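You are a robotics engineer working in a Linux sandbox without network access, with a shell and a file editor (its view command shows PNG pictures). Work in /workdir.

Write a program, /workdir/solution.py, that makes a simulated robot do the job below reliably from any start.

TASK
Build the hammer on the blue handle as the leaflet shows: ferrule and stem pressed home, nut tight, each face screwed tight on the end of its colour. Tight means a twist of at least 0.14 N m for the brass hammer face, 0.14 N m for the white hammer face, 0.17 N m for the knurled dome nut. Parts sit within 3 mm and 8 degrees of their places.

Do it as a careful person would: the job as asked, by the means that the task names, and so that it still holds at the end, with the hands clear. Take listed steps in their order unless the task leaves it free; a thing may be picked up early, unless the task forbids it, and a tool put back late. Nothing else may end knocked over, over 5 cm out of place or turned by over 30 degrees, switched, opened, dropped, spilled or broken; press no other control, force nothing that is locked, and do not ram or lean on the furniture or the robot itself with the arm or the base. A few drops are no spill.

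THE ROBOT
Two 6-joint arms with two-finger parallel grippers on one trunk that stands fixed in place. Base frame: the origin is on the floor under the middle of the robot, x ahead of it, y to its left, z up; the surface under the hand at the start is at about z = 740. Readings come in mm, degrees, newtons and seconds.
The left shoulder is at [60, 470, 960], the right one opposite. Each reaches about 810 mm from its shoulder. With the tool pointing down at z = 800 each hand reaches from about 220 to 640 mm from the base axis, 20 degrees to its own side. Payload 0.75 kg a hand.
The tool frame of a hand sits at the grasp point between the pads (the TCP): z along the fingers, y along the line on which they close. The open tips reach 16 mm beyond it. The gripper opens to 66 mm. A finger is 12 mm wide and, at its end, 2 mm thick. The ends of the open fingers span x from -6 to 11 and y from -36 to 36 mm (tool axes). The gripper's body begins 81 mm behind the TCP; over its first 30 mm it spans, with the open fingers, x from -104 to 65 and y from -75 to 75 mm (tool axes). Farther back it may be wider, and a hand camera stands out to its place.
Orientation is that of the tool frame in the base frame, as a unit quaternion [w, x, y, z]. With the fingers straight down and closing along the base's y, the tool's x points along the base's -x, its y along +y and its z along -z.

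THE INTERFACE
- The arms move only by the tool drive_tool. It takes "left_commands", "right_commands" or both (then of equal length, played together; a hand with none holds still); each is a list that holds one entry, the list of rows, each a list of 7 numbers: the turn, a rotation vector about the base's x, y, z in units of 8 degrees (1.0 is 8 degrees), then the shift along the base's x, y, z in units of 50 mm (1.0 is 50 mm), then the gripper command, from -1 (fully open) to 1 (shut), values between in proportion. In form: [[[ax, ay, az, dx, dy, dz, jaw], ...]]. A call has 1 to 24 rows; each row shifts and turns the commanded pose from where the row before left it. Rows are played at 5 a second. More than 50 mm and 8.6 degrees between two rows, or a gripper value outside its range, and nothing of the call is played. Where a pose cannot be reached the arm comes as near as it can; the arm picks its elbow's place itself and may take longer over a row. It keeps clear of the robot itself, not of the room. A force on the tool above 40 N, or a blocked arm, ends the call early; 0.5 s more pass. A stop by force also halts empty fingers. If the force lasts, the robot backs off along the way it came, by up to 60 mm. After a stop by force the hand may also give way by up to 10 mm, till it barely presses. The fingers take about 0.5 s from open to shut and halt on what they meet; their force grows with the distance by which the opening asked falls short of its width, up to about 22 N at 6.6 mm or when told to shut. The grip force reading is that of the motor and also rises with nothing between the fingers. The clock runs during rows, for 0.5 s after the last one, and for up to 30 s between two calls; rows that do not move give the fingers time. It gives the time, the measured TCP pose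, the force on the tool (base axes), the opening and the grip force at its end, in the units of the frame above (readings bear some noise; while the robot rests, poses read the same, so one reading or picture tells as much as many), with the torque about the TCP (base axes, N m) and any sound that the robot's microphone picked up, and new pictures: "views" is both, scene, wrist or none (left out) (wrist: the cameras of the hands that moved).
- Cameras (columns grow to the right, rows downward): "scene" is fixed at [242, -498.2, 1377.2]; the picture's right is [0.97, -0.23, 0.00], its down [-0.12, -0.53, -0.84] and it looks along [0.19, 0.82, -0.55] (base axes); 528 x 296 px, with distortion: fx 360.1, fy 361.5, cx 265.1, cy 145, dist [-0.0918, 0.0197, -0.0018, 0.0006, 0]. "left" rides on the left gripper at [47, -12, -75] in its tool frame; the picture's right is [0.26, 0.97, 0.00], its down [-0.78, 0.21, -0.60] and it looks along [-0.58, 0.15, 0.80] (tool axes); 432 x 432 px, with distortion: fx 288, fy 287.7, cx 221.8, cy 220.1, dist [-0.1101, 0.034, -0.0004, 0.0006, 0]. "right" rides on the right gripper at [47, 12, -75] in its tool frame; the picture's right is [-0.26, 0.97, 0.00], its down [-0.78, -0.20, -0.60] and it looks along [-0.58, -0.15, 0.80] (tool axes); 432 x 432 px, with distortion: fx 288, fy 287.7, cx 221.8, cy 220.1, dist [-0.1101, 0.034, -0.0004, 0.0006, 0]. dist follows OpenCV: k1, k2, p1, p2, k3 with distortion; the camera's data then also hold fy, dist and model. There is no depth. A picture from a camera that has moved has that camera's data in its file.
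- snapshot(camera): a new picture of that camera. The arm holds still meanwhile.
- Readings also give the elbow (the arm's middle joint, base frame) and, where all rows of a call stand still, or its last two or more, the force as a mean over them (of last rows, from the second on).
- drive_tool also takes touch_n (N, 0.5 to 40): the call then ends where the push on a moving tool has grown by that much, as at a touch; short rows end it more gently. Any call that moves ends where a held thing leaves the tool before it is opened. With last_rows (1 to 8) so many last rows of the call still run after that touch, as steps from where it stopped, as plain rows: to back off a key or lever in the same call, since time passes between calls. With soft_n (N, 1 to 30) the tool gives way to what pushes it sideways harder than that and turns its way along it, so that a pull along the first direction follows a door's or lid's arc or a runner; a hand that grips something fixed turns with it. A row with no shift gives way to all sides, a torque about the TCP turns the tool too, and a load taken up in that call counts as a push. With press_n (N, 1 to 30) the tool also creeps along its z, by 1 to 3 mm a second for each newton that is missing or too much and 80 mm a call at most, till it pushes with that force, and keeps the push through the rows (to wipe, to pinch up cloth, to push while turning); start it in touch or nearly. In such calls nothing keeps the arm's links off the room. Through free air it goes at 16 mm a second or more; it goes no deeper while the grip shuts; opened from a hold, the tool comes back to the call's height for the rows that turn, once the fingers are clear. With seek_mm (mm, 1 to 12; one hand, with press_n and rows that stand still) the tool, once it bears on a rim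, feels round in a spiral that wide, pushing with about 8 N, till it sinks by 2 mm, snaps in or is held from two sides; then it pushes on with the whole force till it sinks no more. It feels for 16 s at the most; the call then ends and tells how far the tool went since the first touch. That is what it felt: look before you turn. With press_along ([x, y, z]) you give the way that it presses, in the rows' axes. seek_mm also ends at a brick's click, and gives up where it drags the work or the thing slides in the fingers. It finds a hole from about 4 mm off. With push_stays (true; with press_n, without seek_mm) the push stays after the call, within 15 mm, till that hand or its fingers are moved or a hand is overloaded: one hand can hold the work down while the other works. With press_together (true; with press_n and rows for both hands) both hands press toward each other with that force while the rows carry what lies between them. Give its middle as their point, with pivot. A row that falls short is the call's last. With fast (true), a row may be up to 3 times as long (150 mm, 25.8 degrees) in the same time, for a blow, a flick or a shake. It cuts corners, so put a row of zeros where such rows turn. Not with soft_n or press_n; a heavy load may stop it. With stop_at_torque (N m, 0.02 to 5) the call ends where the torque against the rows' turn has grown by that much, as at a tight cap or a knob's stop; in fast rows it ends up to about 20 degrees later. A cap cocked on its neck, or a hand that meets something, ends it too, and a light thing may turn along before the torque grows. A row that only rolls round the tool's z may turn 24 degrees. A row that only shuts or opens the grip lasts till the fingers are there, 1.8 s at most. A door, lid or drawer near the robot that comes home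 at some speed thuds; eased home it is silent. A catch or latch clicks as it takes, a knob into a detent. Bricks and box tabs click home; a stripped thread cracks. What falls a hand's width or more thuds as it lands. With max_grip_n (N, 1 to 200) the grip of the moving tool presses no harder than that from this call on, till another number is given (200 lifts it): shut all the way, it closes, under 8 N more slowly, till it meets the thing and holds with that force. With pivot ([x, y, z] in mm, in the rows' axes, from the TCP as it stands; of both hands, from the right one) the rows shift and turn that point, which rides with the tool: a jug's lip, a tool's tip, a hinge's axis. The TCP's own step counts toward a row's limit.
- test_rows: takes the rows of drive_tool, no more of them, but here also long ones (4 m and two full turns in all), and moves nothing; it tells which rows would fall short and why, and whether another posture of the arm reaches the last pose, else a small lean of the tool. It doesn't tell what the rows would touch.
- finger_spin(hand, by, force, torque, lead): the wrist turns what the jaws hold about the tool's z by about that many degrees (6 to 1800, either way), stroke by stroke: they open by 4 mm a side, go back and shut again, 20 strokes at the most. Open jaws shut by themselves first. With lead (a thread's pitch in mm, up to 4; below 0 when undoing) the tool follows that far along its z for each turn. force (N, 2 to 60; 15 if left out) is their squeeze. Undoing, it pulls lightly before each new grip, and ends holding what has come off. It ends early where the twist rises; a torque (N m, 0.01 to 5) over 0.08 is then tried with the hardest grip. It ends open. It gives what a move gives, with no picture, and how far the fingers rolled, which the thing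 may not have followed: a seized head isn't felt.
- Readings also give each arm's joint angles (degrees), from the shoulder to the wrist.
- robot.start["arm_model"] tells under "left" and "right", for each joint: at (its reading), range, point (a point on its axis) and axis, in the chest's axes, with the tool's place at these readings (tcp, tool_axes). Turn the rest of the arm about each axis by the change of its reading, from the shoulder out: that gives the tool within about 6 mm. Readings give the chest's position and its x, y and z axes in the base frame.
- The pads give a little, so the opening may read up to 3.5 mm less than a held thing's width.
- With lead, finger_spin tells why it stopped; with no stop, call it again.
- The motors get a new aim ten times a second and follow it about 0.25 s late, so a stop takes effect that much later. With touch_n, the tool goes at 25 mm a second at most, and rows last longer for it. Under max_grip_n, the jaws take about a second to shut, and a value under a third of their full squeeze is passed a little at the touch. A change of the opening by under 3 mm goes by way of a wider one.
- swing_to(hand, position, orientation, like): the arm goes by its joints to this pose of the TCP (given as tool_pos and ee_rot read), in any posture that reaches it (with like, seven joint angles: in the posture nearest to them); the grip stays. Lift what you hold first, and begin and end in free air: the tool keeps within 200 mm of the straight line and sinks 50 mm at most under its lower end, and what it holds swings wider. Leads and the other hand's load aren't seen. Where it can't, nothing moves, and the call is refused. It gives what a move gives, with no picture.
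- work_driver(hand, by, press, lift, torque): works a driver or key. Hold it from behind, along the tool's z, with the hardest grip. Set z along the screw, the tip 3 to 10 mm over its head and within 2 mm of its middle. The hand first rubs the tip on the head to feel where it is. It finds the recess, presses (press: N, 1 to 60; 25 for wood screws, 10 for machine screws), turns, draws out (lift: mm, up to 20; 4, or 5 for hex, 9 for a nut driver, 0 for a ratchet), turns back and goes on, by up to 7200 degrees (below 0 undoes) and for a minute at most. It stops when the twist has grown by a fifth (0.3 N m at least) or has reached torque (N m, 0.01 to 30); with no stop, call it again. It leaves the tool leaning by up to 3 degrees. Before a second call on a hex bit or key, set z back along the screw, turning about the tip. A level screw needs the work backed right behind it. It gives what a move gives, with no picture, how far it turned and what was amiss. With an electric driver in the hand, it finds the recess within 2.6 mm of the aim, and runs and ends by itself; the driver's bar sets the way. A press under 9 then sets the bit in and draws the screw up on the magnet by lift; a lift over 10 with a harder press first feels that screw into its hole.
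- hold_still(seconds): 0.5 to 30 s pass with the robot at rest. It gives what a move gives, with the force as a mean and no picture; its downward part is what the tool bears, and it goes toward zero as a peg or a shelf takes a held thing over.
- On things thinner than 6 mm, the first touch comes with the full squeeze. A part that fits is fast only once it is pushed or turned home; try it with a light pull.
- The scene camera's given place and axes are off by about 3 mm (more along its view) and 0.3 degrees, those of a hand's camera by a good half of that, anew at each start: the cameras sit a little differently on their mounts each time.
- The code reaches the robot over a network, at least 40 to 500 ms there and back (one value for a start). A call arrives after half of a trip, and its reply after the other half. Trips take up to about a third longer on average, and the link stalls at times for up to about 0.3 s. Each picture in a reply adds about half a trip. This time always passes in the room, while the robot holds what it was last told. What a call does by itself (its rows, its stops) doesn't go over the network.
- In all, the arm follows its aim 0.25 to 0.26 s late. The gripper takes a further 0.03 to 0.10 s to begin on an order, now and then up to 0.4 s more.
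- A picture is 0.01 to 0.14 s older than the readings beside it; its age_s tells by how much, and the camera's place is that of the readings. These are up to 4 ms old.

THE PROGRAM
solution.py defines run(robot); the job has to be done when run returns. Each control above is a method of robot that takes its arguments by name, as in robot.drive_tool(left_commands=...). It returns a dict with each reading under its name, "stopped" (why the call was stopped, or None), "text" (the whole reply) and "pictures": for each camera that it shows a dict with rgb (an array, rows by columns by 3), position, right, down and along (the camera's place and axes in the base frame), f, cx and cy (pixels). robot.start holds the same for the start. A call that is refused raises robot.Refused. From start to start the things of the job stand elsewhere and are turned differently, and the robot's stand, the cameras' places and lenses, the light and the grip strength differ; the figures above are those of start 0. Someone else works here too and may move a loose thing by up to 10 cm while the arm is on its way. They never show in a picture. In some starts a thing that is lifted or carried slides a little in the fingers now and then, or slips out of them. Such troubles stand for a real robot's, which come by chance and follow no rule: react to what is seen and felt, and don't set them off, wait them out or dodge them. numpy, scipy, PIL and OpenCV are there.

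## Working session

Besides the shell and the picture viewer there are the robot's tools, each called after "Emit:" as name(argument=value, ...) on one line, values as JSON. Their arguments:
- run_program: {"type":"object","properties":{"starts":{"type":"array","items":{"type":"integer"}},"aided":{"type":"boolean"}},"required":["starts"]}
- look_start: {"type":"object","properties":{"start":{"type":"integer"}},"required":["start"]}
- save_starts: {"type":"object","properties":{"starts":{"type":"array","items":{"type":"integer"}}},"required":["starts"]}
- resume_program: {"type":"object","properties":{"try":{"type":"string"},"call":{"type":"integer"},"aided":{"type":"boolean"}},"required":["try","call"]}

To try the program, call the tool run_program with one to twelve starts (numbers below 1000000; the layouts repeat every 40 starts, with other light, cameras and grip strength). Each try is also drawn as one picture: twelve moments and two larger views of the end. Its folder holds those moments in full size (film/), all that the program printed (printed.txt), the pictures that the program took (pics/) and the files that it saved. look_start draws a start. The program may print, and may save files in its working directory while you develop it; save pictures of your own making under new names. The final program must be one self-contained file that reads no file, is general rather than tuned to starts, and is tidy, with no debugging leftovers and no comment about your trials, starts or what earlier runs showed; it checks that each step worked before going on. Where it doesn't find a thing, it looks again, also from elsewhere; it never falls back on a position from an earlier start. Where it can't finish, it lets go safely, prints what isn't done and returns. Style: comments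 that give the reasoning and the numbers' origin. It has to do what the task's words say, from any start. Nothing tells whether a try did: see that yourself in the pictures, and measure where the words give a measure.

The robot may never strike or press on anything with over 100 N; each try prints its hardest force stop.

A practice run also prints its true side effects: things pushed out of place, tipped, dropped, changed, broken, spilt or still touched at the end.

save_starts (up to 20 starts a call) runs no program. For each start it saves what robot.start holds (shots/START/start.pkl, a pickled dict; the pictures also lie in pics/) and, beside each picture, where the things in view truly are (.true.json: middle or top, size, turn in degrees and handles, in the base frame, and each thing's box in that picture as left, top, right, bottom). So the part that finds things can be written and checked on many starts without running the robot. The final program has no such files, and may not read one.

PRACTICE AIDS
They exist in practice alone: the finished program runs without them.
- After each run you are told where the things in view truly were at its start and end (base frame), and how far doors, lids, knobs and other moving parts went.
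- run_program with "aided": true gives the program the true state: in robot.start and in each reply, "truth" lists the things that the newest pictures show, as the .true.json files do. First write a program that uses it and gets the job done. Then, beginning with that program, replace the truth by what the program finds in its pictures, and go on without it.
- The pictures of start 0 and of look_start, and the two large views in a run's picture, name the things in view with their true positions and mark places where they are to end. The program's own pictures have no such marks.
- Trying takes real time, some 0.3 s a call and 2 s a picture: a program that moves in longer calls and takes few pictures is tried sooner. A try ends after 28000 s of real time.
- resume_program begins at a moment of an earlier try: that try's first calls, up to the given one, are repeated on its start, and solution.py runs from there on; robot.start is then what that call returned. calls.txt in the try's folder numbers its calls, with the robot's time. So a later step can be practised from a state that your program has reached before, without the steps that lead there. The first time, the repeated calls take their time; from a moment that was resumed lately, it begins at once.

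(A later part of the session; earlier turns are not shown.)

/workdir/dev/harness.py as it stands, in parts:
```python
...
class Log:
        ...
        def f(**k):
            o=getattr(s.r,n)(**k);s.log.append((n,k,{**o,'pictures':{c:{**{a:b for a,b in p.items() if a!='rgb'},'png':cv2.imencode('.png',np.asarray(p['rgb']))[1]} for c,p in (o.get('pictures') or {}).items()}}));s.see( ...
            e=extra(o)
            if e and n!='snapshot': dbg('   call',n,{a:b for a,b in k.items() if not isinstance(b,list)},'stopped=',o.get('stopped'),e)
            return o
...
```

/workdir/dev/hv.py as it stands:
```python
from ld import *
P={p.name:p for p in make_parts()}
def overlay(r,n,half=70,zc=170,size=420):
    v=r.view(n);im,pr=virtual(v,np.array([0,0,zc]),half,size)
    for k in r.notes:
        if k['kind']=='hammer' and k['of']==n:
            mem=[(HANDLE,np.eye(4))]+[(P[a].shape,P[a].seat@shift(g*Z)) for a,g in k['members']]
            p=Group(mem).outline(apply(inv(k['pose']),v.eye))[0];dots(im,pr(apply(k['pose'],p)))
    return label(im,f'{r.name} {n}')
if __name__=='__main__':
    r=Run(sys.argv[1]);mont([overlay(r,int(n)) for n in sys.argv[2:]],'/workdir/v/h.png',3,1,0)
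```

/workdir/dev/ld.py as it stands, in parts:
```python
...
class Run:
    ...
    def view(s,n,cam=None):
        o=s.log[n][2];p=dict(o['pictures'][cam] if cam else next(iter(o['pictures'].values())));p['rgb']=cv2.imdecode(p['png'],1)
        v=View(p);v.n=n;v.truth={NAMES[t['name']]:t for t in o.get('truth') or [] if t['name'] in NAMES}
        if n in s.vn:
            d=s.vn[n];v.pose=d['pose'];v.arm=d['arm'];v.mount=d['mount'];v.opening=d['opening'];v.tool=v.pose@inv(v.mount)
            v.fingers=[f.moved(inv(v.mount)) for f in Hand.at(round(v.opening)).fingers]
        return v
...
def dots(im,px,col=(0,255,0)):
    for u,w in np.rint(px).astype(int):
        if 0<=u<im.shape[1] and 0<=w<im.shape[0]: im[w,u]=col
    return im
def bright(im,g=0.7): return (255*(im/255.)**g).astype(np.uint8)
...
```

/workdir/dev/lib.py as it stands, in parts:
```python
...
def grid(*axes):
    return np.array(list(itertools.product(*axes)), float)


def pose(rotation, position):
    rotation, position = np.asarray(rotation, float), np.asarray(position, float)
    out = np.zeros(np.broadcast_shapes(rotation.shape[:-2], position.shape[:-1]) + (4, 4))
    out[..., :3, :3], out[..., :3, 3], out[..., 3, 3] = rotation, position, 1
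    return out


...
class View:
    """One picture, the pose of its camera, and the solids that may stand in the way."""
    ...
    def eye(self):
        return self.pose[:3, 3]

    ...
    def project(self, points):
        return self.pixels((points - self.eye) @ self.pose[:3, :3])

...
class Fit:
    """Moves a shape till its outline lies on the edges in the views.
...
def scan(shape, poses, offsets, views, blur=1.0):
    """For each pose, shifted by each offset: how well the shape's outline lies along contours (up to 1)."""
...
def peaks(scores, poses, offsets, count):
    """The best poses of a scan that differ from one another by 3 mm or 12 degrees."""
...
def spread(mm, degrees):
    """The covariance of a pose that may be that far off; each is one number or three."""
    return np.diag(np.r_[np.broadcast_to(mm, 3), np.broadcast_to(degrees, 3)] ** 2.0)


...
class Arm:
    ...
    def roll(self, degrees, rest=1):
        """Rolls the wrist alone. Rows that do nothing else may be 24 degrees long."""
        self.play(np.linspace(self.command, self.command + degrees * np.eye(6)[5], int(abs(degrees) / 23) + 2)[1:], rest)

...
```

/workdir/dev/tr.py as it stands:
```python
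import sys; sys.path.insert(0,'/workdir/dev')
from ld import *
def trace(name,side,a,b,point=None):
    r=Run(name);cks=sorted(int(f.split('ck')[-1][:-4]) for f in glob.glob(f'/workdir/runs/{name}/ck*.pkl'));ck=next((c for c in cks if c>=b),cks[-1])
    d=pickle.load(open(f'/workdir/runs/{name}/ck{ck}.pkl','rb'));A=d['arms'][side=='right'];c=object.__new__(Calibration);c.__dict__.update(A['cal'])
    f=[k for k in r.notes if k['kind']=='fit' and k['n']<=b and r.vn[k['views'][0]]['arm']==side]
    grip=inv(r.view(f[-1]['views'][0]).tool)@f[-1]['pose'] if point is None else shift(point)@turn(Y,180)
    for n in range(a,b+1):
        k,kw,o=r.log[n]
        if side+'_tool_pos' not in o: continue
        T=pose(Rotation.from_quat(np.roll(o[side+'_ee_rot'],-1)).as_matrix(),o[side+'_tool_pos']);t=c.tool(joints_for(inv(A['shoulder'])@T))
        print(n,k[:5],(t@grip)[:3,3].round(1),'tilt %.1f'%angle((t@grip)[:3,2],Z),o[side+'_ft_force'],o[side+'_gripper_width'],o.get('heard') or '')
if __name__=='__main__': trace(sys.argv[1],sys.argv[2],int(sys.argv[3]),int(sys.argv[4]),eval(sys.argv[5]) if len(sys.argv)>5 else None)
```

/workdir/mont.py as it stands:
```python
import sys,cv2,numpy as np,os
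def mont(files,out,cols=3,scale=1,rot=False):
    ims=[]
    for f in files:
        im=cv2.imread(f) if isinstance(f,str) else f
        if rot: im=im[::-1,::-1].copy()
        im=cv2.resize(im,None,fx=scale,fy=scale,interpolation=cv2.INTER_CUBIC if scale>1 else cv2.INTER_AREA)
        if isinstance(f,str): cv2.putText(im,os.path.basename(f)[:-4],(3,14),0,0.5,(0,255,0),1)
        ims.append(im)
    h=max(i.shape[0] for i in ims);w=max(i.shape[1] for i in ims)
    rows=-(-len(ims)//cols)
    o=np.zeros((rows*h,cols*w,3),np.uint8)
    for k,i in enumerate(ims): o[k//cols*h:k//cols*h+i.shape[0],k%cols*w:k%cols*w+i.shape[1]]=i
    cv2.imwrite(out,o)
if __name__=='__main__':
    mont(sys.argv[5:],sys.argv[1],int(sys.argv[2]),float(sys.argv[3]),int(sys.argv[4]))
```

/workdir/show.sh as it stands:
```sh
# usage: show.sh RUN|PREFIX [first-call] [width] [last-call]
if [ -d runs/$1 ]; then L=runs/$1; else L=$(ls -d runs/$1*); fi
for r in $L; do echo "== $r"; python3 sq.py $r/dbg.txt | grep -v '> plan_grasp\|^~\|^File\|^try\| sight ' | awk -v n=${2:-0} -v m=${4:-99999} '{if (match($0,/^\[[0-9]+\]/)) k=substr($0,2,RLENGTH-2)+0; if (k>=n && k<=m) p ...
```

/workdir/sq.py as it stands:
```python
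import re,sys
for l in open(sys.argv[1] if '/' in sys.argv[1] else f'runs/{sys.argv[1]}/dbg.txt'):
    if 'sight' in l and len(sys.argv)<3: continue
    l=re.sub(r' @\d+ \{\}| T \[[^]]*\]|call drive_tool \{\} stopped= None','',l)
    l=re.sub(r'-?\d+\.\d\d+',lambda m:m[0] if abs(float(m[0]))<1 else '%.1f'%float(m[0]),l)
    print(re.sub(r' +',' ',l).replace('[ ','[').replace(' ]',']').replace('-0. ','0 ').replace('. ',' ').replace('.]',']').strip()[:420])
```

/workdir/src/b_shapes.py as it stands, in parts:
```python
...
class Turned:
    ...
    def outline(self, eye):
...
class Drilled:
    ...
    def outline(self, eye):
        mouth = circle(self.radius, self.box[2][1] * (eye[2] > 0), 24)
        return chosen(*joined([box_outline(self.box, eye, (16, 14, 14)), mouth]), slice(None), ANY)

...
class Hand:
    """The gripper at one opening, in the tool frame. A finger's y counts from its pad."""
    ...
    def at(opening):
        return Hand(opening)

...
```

View /workdir/v/h.png

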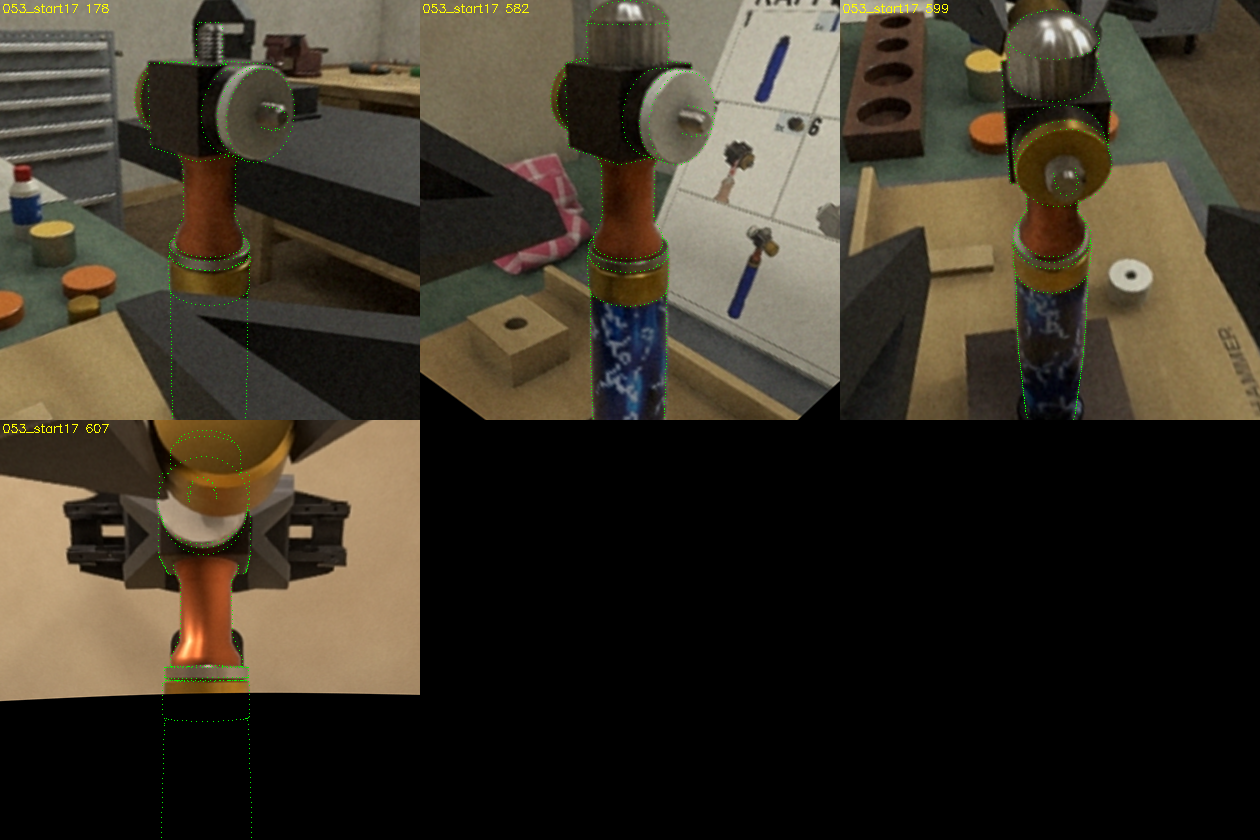

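```bash
cd /workdir && python3 - <<'E'
import sys; sys.path.insert(0,'dev')
from hv import *
r=Run('053_start17')
mont([overlay(r,n,55,200,300) for n in (222,405,415,424,465,478,487,493)],'/workdir/v/h.png',4,1,0)
E
bash show.sh 053_start17 385 200 478 | grep "regrip" | cut -c1-130; python3 dev/tr.py 053_start17 left 415 425 "(1.5,0,16.1)"
```

```text
[390] regrip nut gap 2.2 true 2.0 tips [-0.69 -0.68 5.1] lean 10.6 w 23.7 27.0 J6 -45
[399] regrip nut gap 1.8 true 2.0 tips [-1.3 -0.45 4.4] lean 10.2 w 23.3 27.0 J6 -45
[409] regrip nut gap 1.6 true 2.0 tips [0.09 -0.29 5.6] lean 11.1 w 23.7 27.0 J6 -45
[418] regrip nut gap 1.3 true 1.0 tips [-0.45 0.91 4.5] lean 10.3 w 23.3 27.0 J6 -35
[426] regrip nut gap 1.1 true 1.0 tips [-1.0 -0.65 4.5] lean 9.9 w 22.9 27.0 J6 -35
[434] regrip nut gap 0.7 true 1.0 tips [0.53 0.3 4.5] lean 10.1 w 23.3 27.0 J6 -35
[447] regrip nut gap 0.6 true 0.0 tips [0.19 -0.4 6.9] lean 10.2 w 23.3 27.0 J6 -35
[459] regrip nut gap 0.3 true 0.0 tips [-0.61 -0.52 5.6] lean 10.8 w 23.3 27.0 J6 -35
[471] regrip nut gap 0.1 true 0.0 tips [-0.4 0.47 4.8] lean 13.0 w 23.3 27.0 J6 -35
416 drive [ -2.3   7.2 223.8] tilt 12.8 [6.8, -5.4, 2.5] 38.1 
417 drive [ -2.8   7.4 221.5] tilt 12.7 [7.1, -6.9, 2.6] 38.1 
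418 drive [ -3.6   8.4 221.9] tilt 12.3 [-5.4, 5.1, 0.8] 23.3 
419 drive [ -5.5   8.7 221.1] tilt 11.7 [-10.4, 9.3, -1.7] 23.3 
420 drive [ -2.6  10.2 222. ] tilt 12.0 [2.6, -2.0, 0.4] 38.1 
421 drive [ -3.2  10.4 224.4] tilt 12.1 [-2.3, 3.3, -2.5] 38.1 
422 drive [ -3.1   9.4 230.1] tilt 12.5 [-7.7, 5.9, -5.2] 38.1 
423 drive [ -4.4   6.  229.8] tilt 12.8 [11.6, -10.6, 4.5] 38.1 
425 drive [ -4.7   8.1 221.6] tilt 12.2 [0.9, 0.6, -0.6] 38.1 
```

View /workdir/v/h.png

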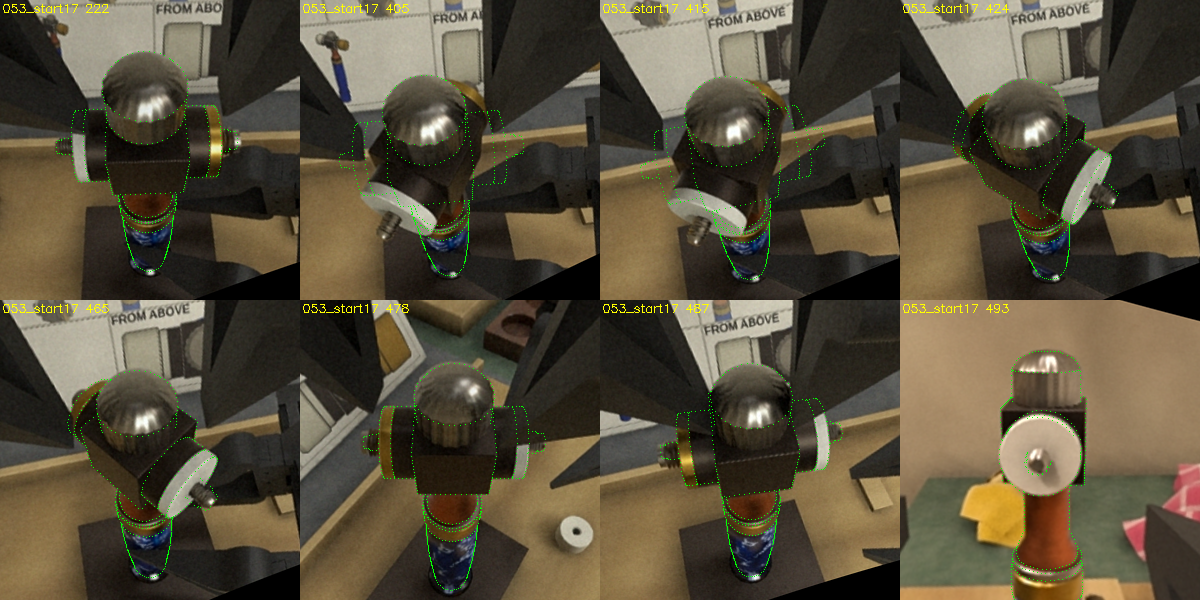

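```bash
cd /workdir && bash show.sh 053_start26 0 175 460 | grep -v "locate\|checkpoint" | cut -c1-165 | head -170
```

```text
== runs/053_start26
[41] match white face 0.87 [-5 98 10] 6 e 0.6 t 1/0
[41] match nut 0.87 [-86 76 10] 6 e 0.6 t 3/0
[41] match ferrule 0.85 [-41 178 7] 6 e 0.9 t 2/0
[41] match brass face 0.70 [-41 178 6] 6 e 262.3 t 4/0
[41] match sleeve 0.85 [-131 99 17] 6 e 0.6 t 0/0
[41] match brass face 0.90 [90 -49 10] 6 e 0.7 t 0/0
[41] match stem 0.72 [61 204 52] 6 e 1.0 t 0/0
[41] match head 0.88 [42 -135 21] 6 e 0.5 t 0/90
[41] match stem 0.76 [129 -160 9] 3 e 371.8 t 96/0
[41] lids 2 missing []
[41] DONE
[41] < plan_grasp none
[41] < plan_grasp none
[41] < plan_grasp 1.6 left pitch 20 open 41
[41] < plan_grasp 4.5 left pitch 0 open 41
[41] < plan_grasp 5.5 right pitch 20 open 46
[41] < plan_grasp 5.5 right pitch 20 open 46
[41] < plan_grasp 2.1 left pitch 20 open 42
[41] < plan_grasp 4.7 left pitch 0 open 42
[41] < plan_grasp 15.6 right pitch 33 open 36
[41] < plan_grasp 15.6 right pitch 33 open 36
[41] < plan_grasp 8.0 left pitch 180 open 46
[41] < plan_grasp 8.0 left pitch 180 open 46
[41] < plan_grasp 1.0 left pitch 10 open 46
[44] seen ferrule 129 0.54 [0 0.6 -0]
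[44] seen white face 111 0.86 [-0.1 -0.5 0.4]
[44] > take left ferrule t 152
[53] inhand left at [-0.58 -0.79 20.7] pitch 15.5 w 25.9 108 0.67 centre [-44.8 178.7 40.8] tilt 5.2 TRUTH ferrule [-47 179 48] tilt 1 yaw 60.0
[53] > bring left t 166
[56] inhand left at [1.8 -2.4 14.6] pitch 9.8 w 25.9 109 0.78 centre [-0.5 2.9 185.4] tilt 5.5 TRUTH ferrule [-1 3 186] tilt 5 yaw -60.0
[57] hammer l 117 0.62 [-0.3 0 -4.0] [1.9 2.2 203.6] TRUTH head [42 -135 21] t
[59] > pass_ledge left t 178
[90] TROUBLE the ferrule does not go on @ slide_on lower pass_ledge
[91] > bring left t 250
[95] inhand left at [2.4 -2.4 12.9] pitch 9.3 w 25.9 108 0.83 centre [1.3 2.7 180.9] tilt 2.0 TRUTH ferrule [1 3 181] tilt 2 yaw -107.0
[96] hammer l 160 0.62 [0.02 0.26 -3.4] [0.26 -0.04 203.8] TRUTH head [42 -135 21] t
[99] > pass_ledge left t 269
[102] > press_home left t 275
[103] heard: snap
[110] hammer l 209 0.33 [0.07 -0.11 -3.1] [-0.34 -0.77 204.0] TRUTH head [42 -135 21] t
[110] gap ferrule 0.6 sup 0.68 ang 79 ferrule [1 0 147] tilt 0 yaw -107.0
[110] DONE ferrule
[110] < plan_grasp none
[110] < plan_grasp none
[110] < plan_grasp none
[110] TROUBLE neither hand can get at the stem @ slide_on fetch pick
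[125] match NEAR stem 0.18 [134 -160 2] 2 e 374.1 t 100/0
[125] match stem 0.80 [60 204 52] 3 e 0.9 t 0/0
[125] < plan_grasp 1.4 left pitch 20 open 28
[129] > take left stem t 344
[139] inhand left at [3.6 0.5 10.1] pitch 19.9 w 8.6 159 0.3 centre [57.5 201.2 90.6] tilt 3.0 TRUTH stem [54 203 92] tilt 0 yaw -150.0
[139] > bring left t 361
[141] inhand left at [3.6 0.5 10.1] pitch 19.9 w 8.6 159 0.32 centre [0.49 1.3 223.9] tilt 1.0 TRUTH stem [-2 -1 225] tilt 1 yaw -108.0
[142] hammer l 228 0.62 [-0.1 0.05 -3.4] [-0.16 0.2 203.3] TRUTH head [42 -135 21] t
[144] > pass_ledge left t 370
[154] heard: snap
[154] > press_home left t 392
[160] hammer l 305 0.44 [-0.07 0.06 -3.6] [0.31 0.23 202.6] TRUTH head [42 -135 21] t
[160] gap stem 1.5 sup 0.72 ang 69 stem [0 0 175] tilt 0 yaw -108.0
[160] DONE stem
[160] < plan_grasp 1.5 left pitch 20 open 41
[160] < plan_grasp 1.4 left pitch 20 open 41
[160] < plan_grasp 1.5 left pitch 20 open 41
[163] seen sleeve 136 0.91 [-0.2 0 -0.5]
[163] seen nut 61 0.81 [-0.1 -0.1 0.1]
[163] > take left sleeve t 410
[170] inhand left at [3.4 -2.2 9.2] pitch 20.0 w 17.6 103 0.87 centre [-131.6 100.0 62.2] tilt 0.8 TRUTH sleeve [-131 99 62] tilt 1 yaw -176.0
[170] > bring left t 422
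[172] inhand left at [3.6 -2.2 9.2] pitch 20.1 w 17.6 103 0.85 centre [-0.96 3.0 262.6] tilt 0.8 TRUTH sleeve [0 3 262] tilt 0 yaw 120.0
[173] hammer l 247 0.73 [0.03 -0.09 -3.6] [-0.72 0.18 203.4] TRUTH head [42 -135 21] t
[176] > pass_ledge left t 433
[177] > pass_ledge left t 435
[180] > press_home left t 442
[186] hammer l 414 0.61 [-0.01 -0.03 -3.6] [-0.07 0.05 202.8] TRUTH head [42 -135 21] t
[186] gap sleeve 2.0 sup 0.86 ang 80 sleeve [0 -1 174] tilt 0 yaw 120.0
[186] DONE sleeve
[186] < plan_grasp 5.6 right pitch 20 open 46
[190] seen head 236 0.85 [-0.2 0.1 -0]
[190] > take right head t 465
[200] inhand right at [2.5 -0.16 8.8] pitch 19.1 w 27.8 264 0.83 centre [37.8 -138.4 55.9] tilt 2.0 TRUTH head [38 -138 56] tilt 89 yaw -138.0
[200] > put_down right t 479
[202] inhand right at [2.5 -0.17 8.8] pitch 19.1 w 27.8 264 0.82 centre [-68.2 -127.6 56.5] tilt 0.3 TRUTH head [-68 -128 56] tilt 90 yaw -4.0
[206] < plan_grasp 2.6 left pitch 30 open 46
[210] seen head 246 0.84 [0.5 2.3 0.6]
[210] > take left head t 502
[220] inhand left at [3.8 -0.14 9.1] pitch 30.7 w 27.8 218 0.47 centre [-70.5 -127.6 46.2] tilt 0.7 TRUTH head [-74 -124 48] tilt 91 yaw 136.0
[220] > bring left t 517
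[222] inhand left at [3.8 -0.14 9.1] pitch 30.7 w 27.8 220 0.47 centre [-0.03 -5.3 255.7] tilt 2.7 TRUTH head [-1 1 258] tilt 90 yaw 110.0
[223] hammer l 148 0.79 [0.18 -0.17 -3.5] [-0.29 -0.47 203.0] TRUTH head [-1 1 258] tilt
[231] > pass_ledge left t 535
[232] > pass_ledge left t 537
[236] > press_home left t 544
[242] hammer l 512 0.66 [-0.04 -0.04 -1.1] [0.14 1.2 204.2] TRUTH head [0 0 204] tilt
[242] gap head 0.7 sup 0.68 ang 84 head [0 0 204] tilt 90 yaw -8.0
[242] DONE head
[242] < plan_grasp 1.8 left pitch 20 open 42
[246] seen nut 64 0.76 [0 -0.2 -0.2]
[246] > take left nut t 565
[255] inhand left at [-0.44 -0.49 25.1] pitch 19.7 w 22.7 44 0.61 centre [-86.5 75.5 41.2] tilt 3.0 TRUTH nut [-85 74 55] tilt 2 yaw 10.0
[260] inspect nut 79 0.43 [1.7 -1.6 -3.1 -0.89 -7.3 -0.45] centre [2.3 1.3 259.9] tilt 7.5 yaw 29.5 TRUTH nut [3 2 270] tilt 2 yaw 67.0
[260] > steady right handle nut t 594
[263] hammer r 326 0.64 [-0.09 -0.09 -1.1] [-0.2 -0.28 203.5] TRUTH head [0 0 204] tilt
[263] > take right handle t 600
[268] > start_thread left t 610
[268] > bring left t 610
[270] inhand left at [-1.0 -0.92 27.8] pitch 19.4 w 22.7 48 0.64 centre [1.8 0.51 253.1] tilt 0.2 TRUTH nut [4 2 269] tilt 2 yaw 68.0
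[271] hammer l 149 0.72 [-0.27 -0.16 -2.0] [-0.49 0.82 203.5] TRUTH head [0 1 204] tilt
[274] > first_turn left t 619
[277] > bring left t 625
[279] inhand left at [-1.3 -0.83 27.8] pitch 19.9 w 22.7 48 0.65 centre [-0.39 0.35 257.0] tilt 0.4 TRUTH nut [2 1 274] tilt 2 yaw 66.0
[280] hammer l 144 0.72 [-0.55 -0.21 -1.9] [-0.24 1.7 203.5] TRUTH head [0 2 204] tilt
[284] > first_turn left t 636
[287] > bring left t 641
[289] inhand left at [-1.3 -0.83 27.8] pitch 19.9 w 22.7 48 0.62 centre [-0.04 3.0 259.2] tilt 0.9 TRUTH nut [2 4 276] tilt 3 yaw 66.0
[290] hammer l 130 0.76 [-0.66 -0.08 -2.5] [-0.31 2.1 203.7] TRUTH head [0 2 204] tilt
[300] > first_turn left t 659
[303] TROUBLE the nut does not take on its thread @ screw_on start_thread
[313] inspect nut 78 0.40 [2.3 -1.7 -5.4 1.8 -7.3 0.9] centre [2.6 1.8 266.3] tilt 6.8 yaw 2.2 TRUTH nut [2 3 277] tilt 3 yaw 65.0
[313] > steady right handle nut t 690
[316] hammer r 323 0.66 [-0.25 0.19 -2.8] [0.83 0.77 203.2] TRUTH head [1 1 204] tilt
[316] > take right handle t 696
[321] > start_thread left t 706
[321] > bring left t 706
[323] inhand left at [-1.4 -0.78 28.1] pitch 19.6 w 22.7 48 0.62 centre [1.6 -0.89 253.9] tilt 0.6 TRUTH nut [4 0 270] tilt 3 yaw 68.0
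[324] hammer l 136 0.81 [-0.39 0.04 -3.5] [0.16 1.3 203.5] TRUTH head [1 1 204] tilt
[328] > first_turn left t 716
[331] > bring left t 722
[333] inhand left at [-1.4 -0.78 28.1] pitch 19.6 w 22.7 48 0.59 centre [0.36 1.9 259.1] tilt 0.7 TRUTH nut [3 3 276] tilt 3 yaw 64.0
[334] hammer l 120 0.78 [-0.72 0.19 -2.7] [0.7 2.3 203.9] TRUTH head [1 2 204] tilt
[341] > first_turn left t 736
[344] > bring left t 742
[346] inhand left at [-1.4 -0.78 28.1] pitch 19.6 w 22.7 48 0.63 centre [1.4 3.3 256.1] tilt 0.3 TRUTH nut [4 4 273] tilt 3 yaw 66.0
[347] hammer l 147 0.75 [-0.95 0.22 -2.8] [0.86 3.1 203.7] TRUTH head [2 3 204] tilt
[350] > first_turn left t 751
[353] TROUBLE the nut does not take on its thread @ screw_on start_thread
[356] > put_down left t 763
[360] inhand left at [-1.3 -0.79 28.1] pitch 19.4 w 22.7 48 0.68 centre [-31.6 196.1 53.0] tilt 0.3 TRUTH nut [-31 194 69] tilt 2 yaw -43.0
[380] match NEAR nut 0.78 [-32 194 10] 2 e 0.9 t 1/0
[380] < plan_grasp 1.6 left pitch 20 open 42
[384] seen nut 64 0.79 [-0.1 -0.2 -0.4]
[384] > take left nut t 845
[389] inhand left at [2.8 -2.0 15.7] pitch 19.6 w 22.7 47 0.63 centre [-30.0 192.9 53.3] tilt 1.4 TRUTH nut [-29 193 55] tilt 1 yaw -45.0
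[392] inspect nut 69 0.89 [1.9 0.02 -2.4 -0.74 -0.53 -0.27] centre [0.2 -0.83 257.4] tilt 1.8 yaw -78.7 TRUTH nut [1 0 256] tilt 3 yaw -20.0
[392] > steady right handle nut t 863
[395] hammer r 493 0.78 [-0.15 0.09 -2.8] [-0.02 1.1 204.1] TRUTH head [1 1 204] tilt
[395] > take right handle t 870
[404] > start_thread left t 885
[404] > bring left t 885
[406] inhand left at [2.4 -2.2 15.1] pitch 20.0 w 22.7 46 0.72 centre [1.7 1.6 259.5] tilt 0.3 TRUTH nut [3 1 261] tilt 2 yaw -17.0
[407] hammer l 132 0.77 [-0.31 -0.02 -1.7] [0.18 1.0 203.2] TRUTH head [1 1 204] tilt
[411] > first_turn left t 896
[415] > steady right handle nut t 903
[415] > run_down left nut t 903
[420] hammer l 474 0.7 [-0.68 0.46 -3.2] [0.6 3.0 204.2] TRUTH head [1 3 204] tilt
[422] regrip nut gap 7.9 true 8.0 tips [0.34 0.53 9.0] lean 15.0 w 23.3 27.1 J6 -45
[422] gap nut 8.1 sup 0.82 ang 33 nut [1 3 234] tilt 0 yaw -40.0
[427] hammer l 474 0.7 [-0.45 -0.01 -3.5] [-0.24 2.5 204.2] TRUTH head [0 3 204] tilt
[430] regrip nut gap 7.7 true 7.0 tips [1.7 0.2 11.5] lean 15.4 w 22.9 27.1 J6 -45
[430] gap nut 7.8 sup 0.79 ang 33 nut [1 1 233] tilt 0 yaw -130.0
[438] hammer l 470 0.67 [0.11 0.15 -2.5] [0.48 1.3 203.9] TRUTH head [1 1 204] tilt
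[446] regrip nut gap 7.4 true 7.0 tips [-1.6 1.7 8.4] lean 15.5 w 23.3 27.1 J6 -45
[446] gap nut 7.4 sup 0.77 ang 34 nut [1 2 233] tilt 0 yaw 138.0
[451] hammer l 473 0.66 [0.03 0.05 -2.1] [0.01 1.2 204.0] TRUTH head [1 1 204] tilt
[453] TROUBLE the nut is no longer in the left hand @ screw_on run_down regrip regrip open play
```

```bash
cd /workdir && grep -n "class Hand" -A52 src/b_shapes.py; python3 - <<'E'
import sys; sys.path.insert(0,'dev')
from ld import *
r=Run('053_start26')
ims=[]
for n in sorted(r.vn)[:14]:
    v=r.view(n)
    if v.arm=='left' and len(ims)<4:
        m=r.vn[n]['mount'];H=Hand.at(66);v.pose=m
        P=H.outline(m[:3,3])[0]
        im=cv2.resize(bright(v.rgb[...,::-1].copy(),.5),None,fx=1.6,fy=1.6,interpolation=cv2.INTER_CUBIC);dots(im,(v.project(P)+.5)*1.6-.5);ims.append(im[:460])
        print(n,m[:3,3])
cv2.imwrite('v/a.png',np.vstack([np.hstack(ims[:2]),np.hstack(ims[2:])]))
E
```

```text
219:class Hand:
220-    """The gripper at one opening, in the tool frame. A finger's y counts from its pad."""
221-    TIP = 16.1
222-    PAD_X = 3.5  # the middle of the fingertip
223-    BLADE = [(8.6, -0.3, TIP), (-1.2, -0.3, TIP), (8.6, 2.4, TIP), (-1.2, 2.4, TIP), (19.5, 5, -38),
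224-             (19.5, 26, -38), (-21, 26, -38), *grid((-30, 19.5), (7.6, 26), (-62,))]
225-    KNUCKLE = [(x, y, z) for x, z in ((19, -38), (25, -44), (27, -50), (25, -57), (19, -61)) for y in (5.5, 26)]
226-    SLIDER = grid((-28, 20), (7.3, 30), (-60, -85))
227-    RAIL = Solid.box((-30, 30), (-75, 75), (-115, -81))
228-    CAMERA = Solid.box((30, 66), (-26, 26), (-100, -68))
229-    BRACKET = Solid.box((-108, -40), (-36, 36), (-165, -92))
230-    MOTOR = Solid.box((-45, 32), (-36, 36), (-225, -115))
231-
232-    def __init__(self, opening):
233-        self.opening = opening
234-        self.fingers = [Solid((np.array(piece) + Y * opening / 2) * (1, side, 1))
235-                        for piece in (self.BLADE, self.KNUCKLE, self.SLIDER) for side in (1, -1)]
236-        self.solids = self.fingers + [self.RAIL, self.CAMERA, self.BRACKET, self.MOTOR]
237-
238-    @staticmethod
239-    @lru_cache(maxsize=None)
240-    def at(opening):
241-        return Hand(opening)
242-
243-    @cached_property
244-    def skin(self):
245-        """Points all over the hand, and the berth that each needs: more where its place is less sure."""
246-        points = np.concatenate([solid.skin(9 if k < 2 else 26) for k, solid in enumerate(self.solids)])
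247-        return points, np.interp(-points[:, 2], (0, 100), (0, 2))
248-
249-    def outline(self, eye):
250-        p, d = joined([line((19.4, 26.05, -38), (8.55, 2.44, self.TIP), 24, 0.06),
251-                       line((8.55, -0.27, self.TIP), (-1.15, -0.27, self.TIP), 8, 0.16),
252-                       line((-1.15, -0.27, self.TIP), (-27.8, 7.3, -56), 24, 0.02)])
253-        p, mirror = p + Y * self.opening / 2, np.array([1, -1, 1])
254-        return chosen(np.r_[p, p * mirror], np.r_[d, -d * mirror], slice(None), BRIGHTER)
24 [ 46.75 -12.19 -79.14]
27 [ 46.75 -12.19 -79.14]
30 [ 46.75 -12.19 -79.14]
33 [ 46.75 -12.19 -79.14]
```

View /workdir/v/a.png

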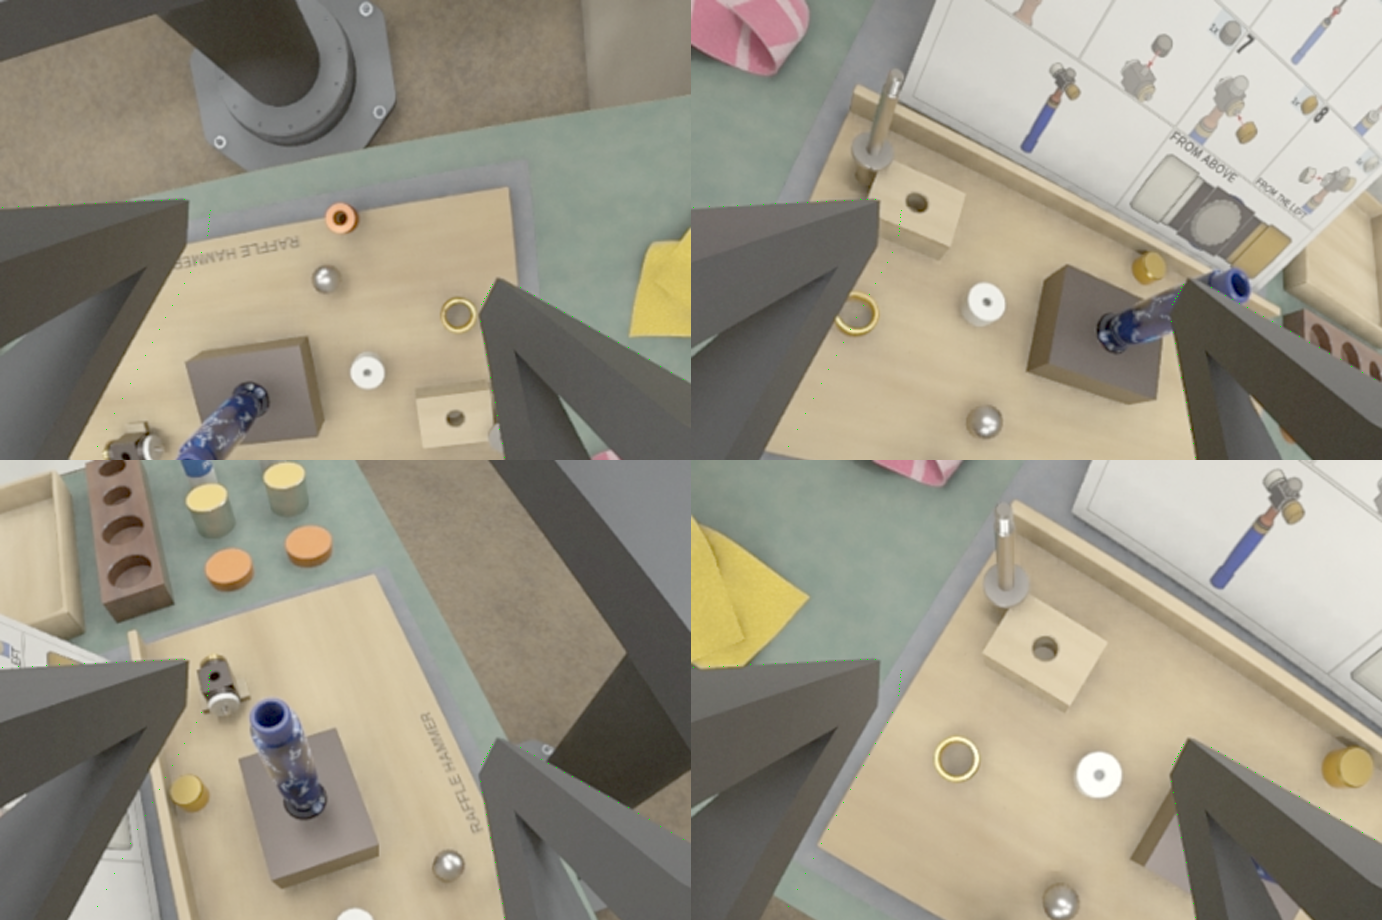

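```bash
cd /workdir && cat > dev/t9.py <<'E'
import sys; sys.path.insert(0,'/workdir/dev')
from ld import *
import time
def job(name):
    r=Run(name);out=''
    for side in ('left','right'):
        vs=[r.view(n) for n in sorted(r.vn) if r.vn[n]['arm']==side][:4] if 0 else [r.view(n) for n in [n for n in sorted(r.vn) if r.vn[n]['arm']==side][:4]]
        o=r.log[0][2];p=dict(o['pictures'][side]);p['rgb']=cv2.imdecode(p['png'],1)
        m0=inv(pose(Rotation.from_quat(np.roll(o[side+'_ee_rot'],-1)).as_matrix(),o[side+'_tool_pos']))@View(p).pose
        old=vs[0].mount
        for v in vs: v.pose,v.screens,v.fingers=m0,[],[]
        hand=Hand.at(66);offsets=grid(*[np.arange(-7,7.1,0.7)]*3);t0=time.time()
        fit=max((Fit(hand,np.eye(4),vs,spread(3,0.3),(8,4,2,2),m0,first=f) for f in peaks(scan(hand,[np.eye(4)],offsets,vs,2),[np.eye(4)],offsets,3)),key=lambda f:f.support)
        new=inv(fit.pose)@m0
        out+=' %.2f mv %s d %.1f'%(fit.support,(new-m0)[:3,3].round(1),norm((new-old)[:3,3]))
    print(name[:3],name[9:],out,flush=True)
if __name__=='__main__':
    import multiprocessing as mp;cv2.setNumThreads(1)
    mp.Pool(2).map(job,[p.split('/')[-1] for p in sorted(glob.glob('/workdir/runs/05[123]_*'))],1)
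E
python3 dev/t9.py; bash show.sh 053_start26 700 175 1060 | grep -v "locate\|checkpoint" | cut -c1-150 | head -100
```

```text
051 19  0.90 mv [-0.8 -2.6 -1.3] d 0.0 0.88 mv [-0.4  0.2 -1.1] d 0.0
051 18  0.90 mv [ 0.8 -1.6  1.2] d 0.0 0.93 mv [-2.1 -1.1  3. ] d 0.0
051 21  0.89 mv [-1.7  1.8  1.5] d 0.0 0.92 mv [-2.4 -0.5 -1.7] d 0.0
051 22  0.89 mv [ 1.5 -2.  -1. ] d 0.0 0.85 mv [-1.7 -0.3  0.8] d 0.0
051 24  0.91 mv [ 3.9  0.4 -2.2] d 0.0 0.92 mv [0.2 1.2 1.4] d 0.0
051 27  0.91 mv [-0.5  0.4  0.5] d 0.0 0.93 mv [ 0.2  0.1 -0.5] d 0.0
051 3  0.91 mv [-0.7 -1.9  2.1] d 0.0 0.92 mv [ 0.1 -0.4  1.1] d 0.0
051 36  0.91 mv [-3.8  0.9  3.7] d 0.0 0.90 mv [-2.6 -0.6  2.9] d 0.0
052 11  0.86 mv [ 0.2  0.5 -0.9] d 0.0 0.89 mv [-0.8  1.6  0.7] d 0.0
051 7  0.88 mv [-1.9 -1.2  0.7] d 0.0 0.94 mv [-3.3 -0.3  1.8] d 0.0
052 17  0.93 mv [ 2.6  0.3 -0.9] d 0.0 0.91 mv [-0.7  1.9 -0.8] d 0.0
052 2  0.88 mv [2.8 0.7 2.6] d 0.0 0.93 mv [-0.3  0.3  0.5] d 0.0
052 34  0.95 mv [-0.8  0.1 -0.6] d 0.0 0.91 mv [-1.1  0.2  0.2] d 0.0
052 23  0.89 mv [ 1.3 -1.  -0.9] d 0.0 0.88 mv [ 2.8  0.8 -4.1] d 0.0
052 35  0.90 mv [-2.8 -0.   1.5] d 0.0 0.90 mv [ 0.2  0.2 -0.8] d 0.0
052 36  0.91 mv [-3.8  0.9  3.7] d 0.0 0.90 mv [-2.6 -0.6  2.9] d 0.0
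052 39  0.92 mv [ 3.4 -0.7 -3.8] d 0.0 0.92 mv [2.  1.1 2.5] d 0.0
052 8  0.89 mv [ 0.5 -1.4  1.7] d 0.0 0.87 mv [ 0.2 -0.5 -0.2] d 0.0
053 17  0.93 mv [ 2.6  0.3 -1. ] d 0.0 0.90 mv [-0.7  2.  -0.8] d 0.0
053 20  0.90 mv [-2.2 -0.5  4.2] d 0.0 0.90 mv [ 1.6  0.  -3.6] d 0.0
053 26  0.90 mv [-1.   4.   2.1] d 7.2 0.96 mv [ 3.2 -1.4 -2.9] d 0.0
053 31  0.93 mv [-0.9  1.4 -0.7] d 0.0 0.91 mv [-1.1  1.3  0.8] d 0.0
053 32  0.89 mv [-0.6 -0.7 -0.4] d 0.0 0.89 mv [-1.3  2.4  1.8] d 0.0
053 33  0.87 mv [-1.3 -1.9  1. ] d 0.0 0.94 mv [-1.   1.5 -1.4] d 0.0
053 35  0.90 mv [-2.8  0.   1.5] d 0.0 0.91 mv [ 0.2  0.2 -0.8] d 0.0
053 4  0.83 mv [ 1.1 -2.3  1.4] d 0.0 0.94 mv [-2.1  0.6  1.4] d 0.0
053 9  0.93 mv [-1.6 -0.1 -0.9] d 0.0 0.89 mv [ 1.3 -1.1  0. ] d 0.0
== runs/053_start26
[703] regrip nut gap 0.7 true 1.0 tips [1.3 1.5 3.3] lean 17.7 w 23.5 27.1 J6 -35
[703] gap nut 0.8 sup 0.68 ang 37 nut [2 -4 227] tilt 2 yaw 143.0
[709] hammer l 530 0.69 [1.9 0.55 -2.5] [1.8 -4.9 204.7] TRUTH head [2 -4 204] tilt
[713] regrip nut gap 0.5 true 1.0 tips [0.3 1.7 2.7] lean 17.3 w 23.5 27.1 J6 -35
[713] gap nut 0.6 sup 0.63 ang 37 nut [2 -4 227] tilt 2 yaw 82.0
[720] hammer l 497 0.68 [1.9 0.5 -2.4] [1.3 -4.5 204.3] TRUTH head [2 -4 204] tilt
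[727] regrip nut gap 0.3 true 0.0 tips [0.4 0.84 4.7] lean 17.5 w 23.2 27.1 J6 -35
[727] gap nut 0.0 sup 0.62 ang 35 nut [2 -5 226] tilt 2 yaw 24.0
[733] hammer l 495 0.68 [2.2 0.77 -4.7] [1.9 -5.2 203.7] TRUTH head [3 -4 204] tilt
[740] regrip nut gap 0.0 true 0.0 tips [-0.26 1.6 6.0] lean 17.9 w 22.6 27.1 J6 -35
[740] gap nut 0.0 sup 0.60 ang 37 nut [3 -5 226] tilt 2 yaw -31.0
[741] call drive_tool {} stopped= stopped in row 4 (left hand): the held thing left the tool; the commanded pose is now the measured one stopped in ro
[742] > square_up left nut t 1398
[744] > steady right head nut t 1402
[750] hammer r 576 0.75 [-0.02 -0.14 -4.9] [0.96 0.57 203.7] TRUTH head [1 1 204] tilt
[750] > take right head t 1414
[755] > tighten left nut t 1425
[758] hammer l 533 0.69 [-0.23 0.18 0.14] [0.04 1.9 204.3] TRUTH head [1 3 204] tilt
[763] hammer l 467 0.7 [-0.36 0.23 0.75] [0.29 2.4 204.5] TRUTH head [1 3 204] tilt
[768] regrip nut gap 0.0 true 0.0 tips [0.59 2.4 3.1] lean 13.1 w 23.0 27.8 J6 -35
[784] hammer l 464 0.71 [-0.5 0.08 0.59] [-0.32 3.2 204.4] TRUTH head [1 4 204] tilt
[791] regrip nut gap 0.0 true 0.0 tips [1.3 1.2 4.9] lean 13.1 w 22.8 27.8 J6 -35
[808] hammer l 468 0.67 [0.27 1.2 -0.29] [3.1 0.74 204.3] TRUTH head [4 2 204] tilt
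[815] regrip nut gap 0.0 true 0.0 tips [1.4 1.3 3.5] lean 15.5 w 23.1 27.8 J6 -35
[828] hammer l 487 0.69 [-0.23 0.68 0.01] [1.9 2.1 204.6] TRUTH head [3 3 204] tilt
[830] regrip nut gap 0.0 true 0.0 tips [-0.35 1.2 3.9] lean 14.4 w 22.8 27.8 J6 -35
26 25 36 34 22 15 23 29 [839] call drive_tool {} stopped= stopped in row 1 (left hand): the held thing left the tool; the commanded pose is now the me
[844] hammer l 474 0.69 [1.5 2.7 -0.16] [8.3 -3.6 204.8] TRUTH head [9 -2 204] tilt
[848] regrip nut gap 0.0 true 0.0 tips [0.54 1.7 6.0] lean 19.4 w 21.8 27.8 J6 -35
14 [850] call drive_tool {} stopped= stopped in row 1 (left hand): the held thing left the tool; the commanded pose is now the measured one stopped in
[854] hammer l 510 0.69 [1.9 2.7 -0.79] [8.5 -4.3 204.4] TRUTH head [10 -3 204] tilt
[857] TROUBLE the nut is no longer in the left hand @ screw_on tighten regrip regrip open play
[866] hammer l 569 0.7 [0.13 0.21 1.8] [-0.04 0.69 203.8] TRUTH head [1 2 204] tilt
[866] gap nut 1.3 sup 0.69 ang 83 nut [1 2 226] tilt 0 yaw -55.0
[866] > steady right handle nut t 1569
[871] hammer r 320 0.67 [-0.19 -0.08 1.9] [0.25 1.6 203.1] TRUTH head [1 2 204] tilt
[871] > take right handle t 1584
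[877] TROUBLE the right hand stopped 11 mm short of the handle @ screw_on steady take
[880] hammer r 371 0.75 [-0.25 -0.07 1.4] [0.33 1.0 203.0] TRUTH head [1 2 204] tilt
[880] gap nut 1.5 sup 0.73 ang 84 nut [1 2 226] tilt 0 yaw -55.0
[880] > steady right handle nut t 1602
[883] hammer r 323 0.68 [-0.15 -0.12 1.3] [0.09 1.2 203.2] TRUTH head [1 2 204] tilt
[883] > take right handle t 1609
[892] TROUBLE the right hand stopped 10 mm short of the handle @ screw_on steady take
[895] hammer r 352 0.75 [-0.03 0.07 1.5] [0.74 0.38 203.5] TRUTH head [1 2 204] tilt
[895] gap nut 1.2 sup 0.71 ang 84 nut [1 2 226] tilt 0 yaw -55.0
[895] > steady right handle nut t 1631
[898] hammer r 326 0.67 [-0.11 -0.08 1.6] [-0.08 0.84 203.0] TRUTH head [1 2 204] tilt
[898] > take right handle t 1638
[906] TROUBLE the right hand stopped 13 mm short of the handle @ screw_on steady take
[909] hammer r 494 0.77 [0.08 -0.04 2.4] [0.11 -0.37 203.0] TRUTH head [1 2 204] tilt
[909] gap nut 1.4 sup 0.78 ang 81 nut [1 2 226] tilt 0 yaw -55.0
[909] > steady right handle nut t 1658
[912] hammer r 332 0.67 [-0.08 -0.04 2.4] [-0.04 0.65 202.9] TRUTH head [1 2 204] tilt
[912] > take right handle t 1664
[918] TROUBLE the right hand stopped 13 mm short of the handle @ screw_on steady take
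[921] hammer r 527 0.77 [-0.16 -0.04 2.1] [0.65 0.15 203.7] TRUTH head [1 2 204] tilt
[921] gap nut 1.1 sup 0.75 ang 78 nut [1 2 226] tilt 0 yaw -55.0
[921] > steady right handle nut t 1682
[924] hammer r 322 0.67 [-0.12 -0.27 2.4] [-0.37 0.79 203.0] TRUTH head [1 2 204] tilt
[924] > take right handle t 1688
[932] TROUBLE the right hand stopped 11 mm short of the handle @ screw_on steady take
[935] hammer r 456 0.75 [0 0.09 2.4] [-0.11 -0.18 203.0] TRUTH head [1 2 204] tilt
[935] gap nut 1.0 sup 0.67 ang 86 nut [1 2 226] tilt 0 yaw -55.0
[935] > steady right handle nut t 1709
[938] hammer r 320 0.69 [-0.09 -0.1 2.5] [-0.16 0.66 202.8] TRUTH head [1 2 204] tilt
[938] > take right handle t 1715
[944] TROUBLE the right hand stopped 12 mm short of the handle @ screw_on steady take
[947] hammer r 398 0.77 [0.11 -0.2 1.4] [0.07 -0.95 203.8] TRUTH head [1 2 204] tilt
[947] gap nut 1.1 sup 0.71 ang 83 nut [1 2 226] tilt 0 yaw -55.0
[947] > steady right handle nut t 1734
[950] hammer r 324 0.67 [-0.08 -0.16 1.6] [-0.31 0.56 202.9] TRUTH head [1 2 204] tilt
[950] > take right handle t 1742
[957] TROUBLE the right hand stopped 11 mm short of the handle @ screw_on steady take
[960] hammer r 501 0.75 [-0.08 0 2.8] [-0.23 0.21 202.9] TRUTH head [1 2 204] tilt
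[960] gap nut 1.2 sup 0.72 ang 80 nut [1 2 226] tilt 0 yaw -55.0
[960] > steady right handle nut t 1760
[963] hammer r 346 0.65 [-0.18 -0.37 2.5] [-0.36 1.1 202.5] TRUTH head [1 2 204] tilt
[963] > take right handle t 1766
[971] TROUBLE the right hand stopped 12 mm short of the handle @ screw_on steady take
[971] FAILED nut
[971] < plan_grasp 15.6 right pitch 33 open 36
[976] seen brass face 126 0.84 [-0.7 -0.4 0.8]
[976] > take right brass face t 1795
[987] inhand right at [1.5 0.81 14.0] pitch 30.6 w 27.3 107 0.8 centre [90.4 -49.1 54.4] tilt 2.8 TRUTH brass face [91 -47 51] tilt 9 yaw -74.0
[987] > put_down right t 1811
[989] inhand right at [0.91 0.32 14.7] pitch 29.5 w 27.3 108 0.94 centre [8.8 -207.9 50.2] tilt 2.5 TRUTH brass face [10 -207 49] tilt 5 yaw -128.0
[993] < plan_grasp 0.7 right pitch 0 open 46
[996] seen brass face 126 0.34 [6.4 -1.7 -0]
[1012] match NEAR brass face 0.77 [13 -206 11] 2 e 1.8 t 2/0
[1012] < plan_grasp 0.7 right pitch 0 open 46
[1015] seen brass face 126 0.82 [-0.8 0.1 0.1]
[1015] > take right brass face t 1882
[1021] TROUBLE the right hand stopped 14 mm short of the brass face @ screw_on fetch pick take
[1038] match NEAR brass face 0.94 [12 -207 9] 4 e 1.9 t 0/0
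[1038] match brass face 0.94 [12 -207 9] 4 e 1.9 t 0/0
[1038] < plan_grasp 0.8 right pitch 0 open 46
[1041] seen brass face 126 0.82 [0.3 0.3 0.9]
[1041] > take right brass face t 1944
```

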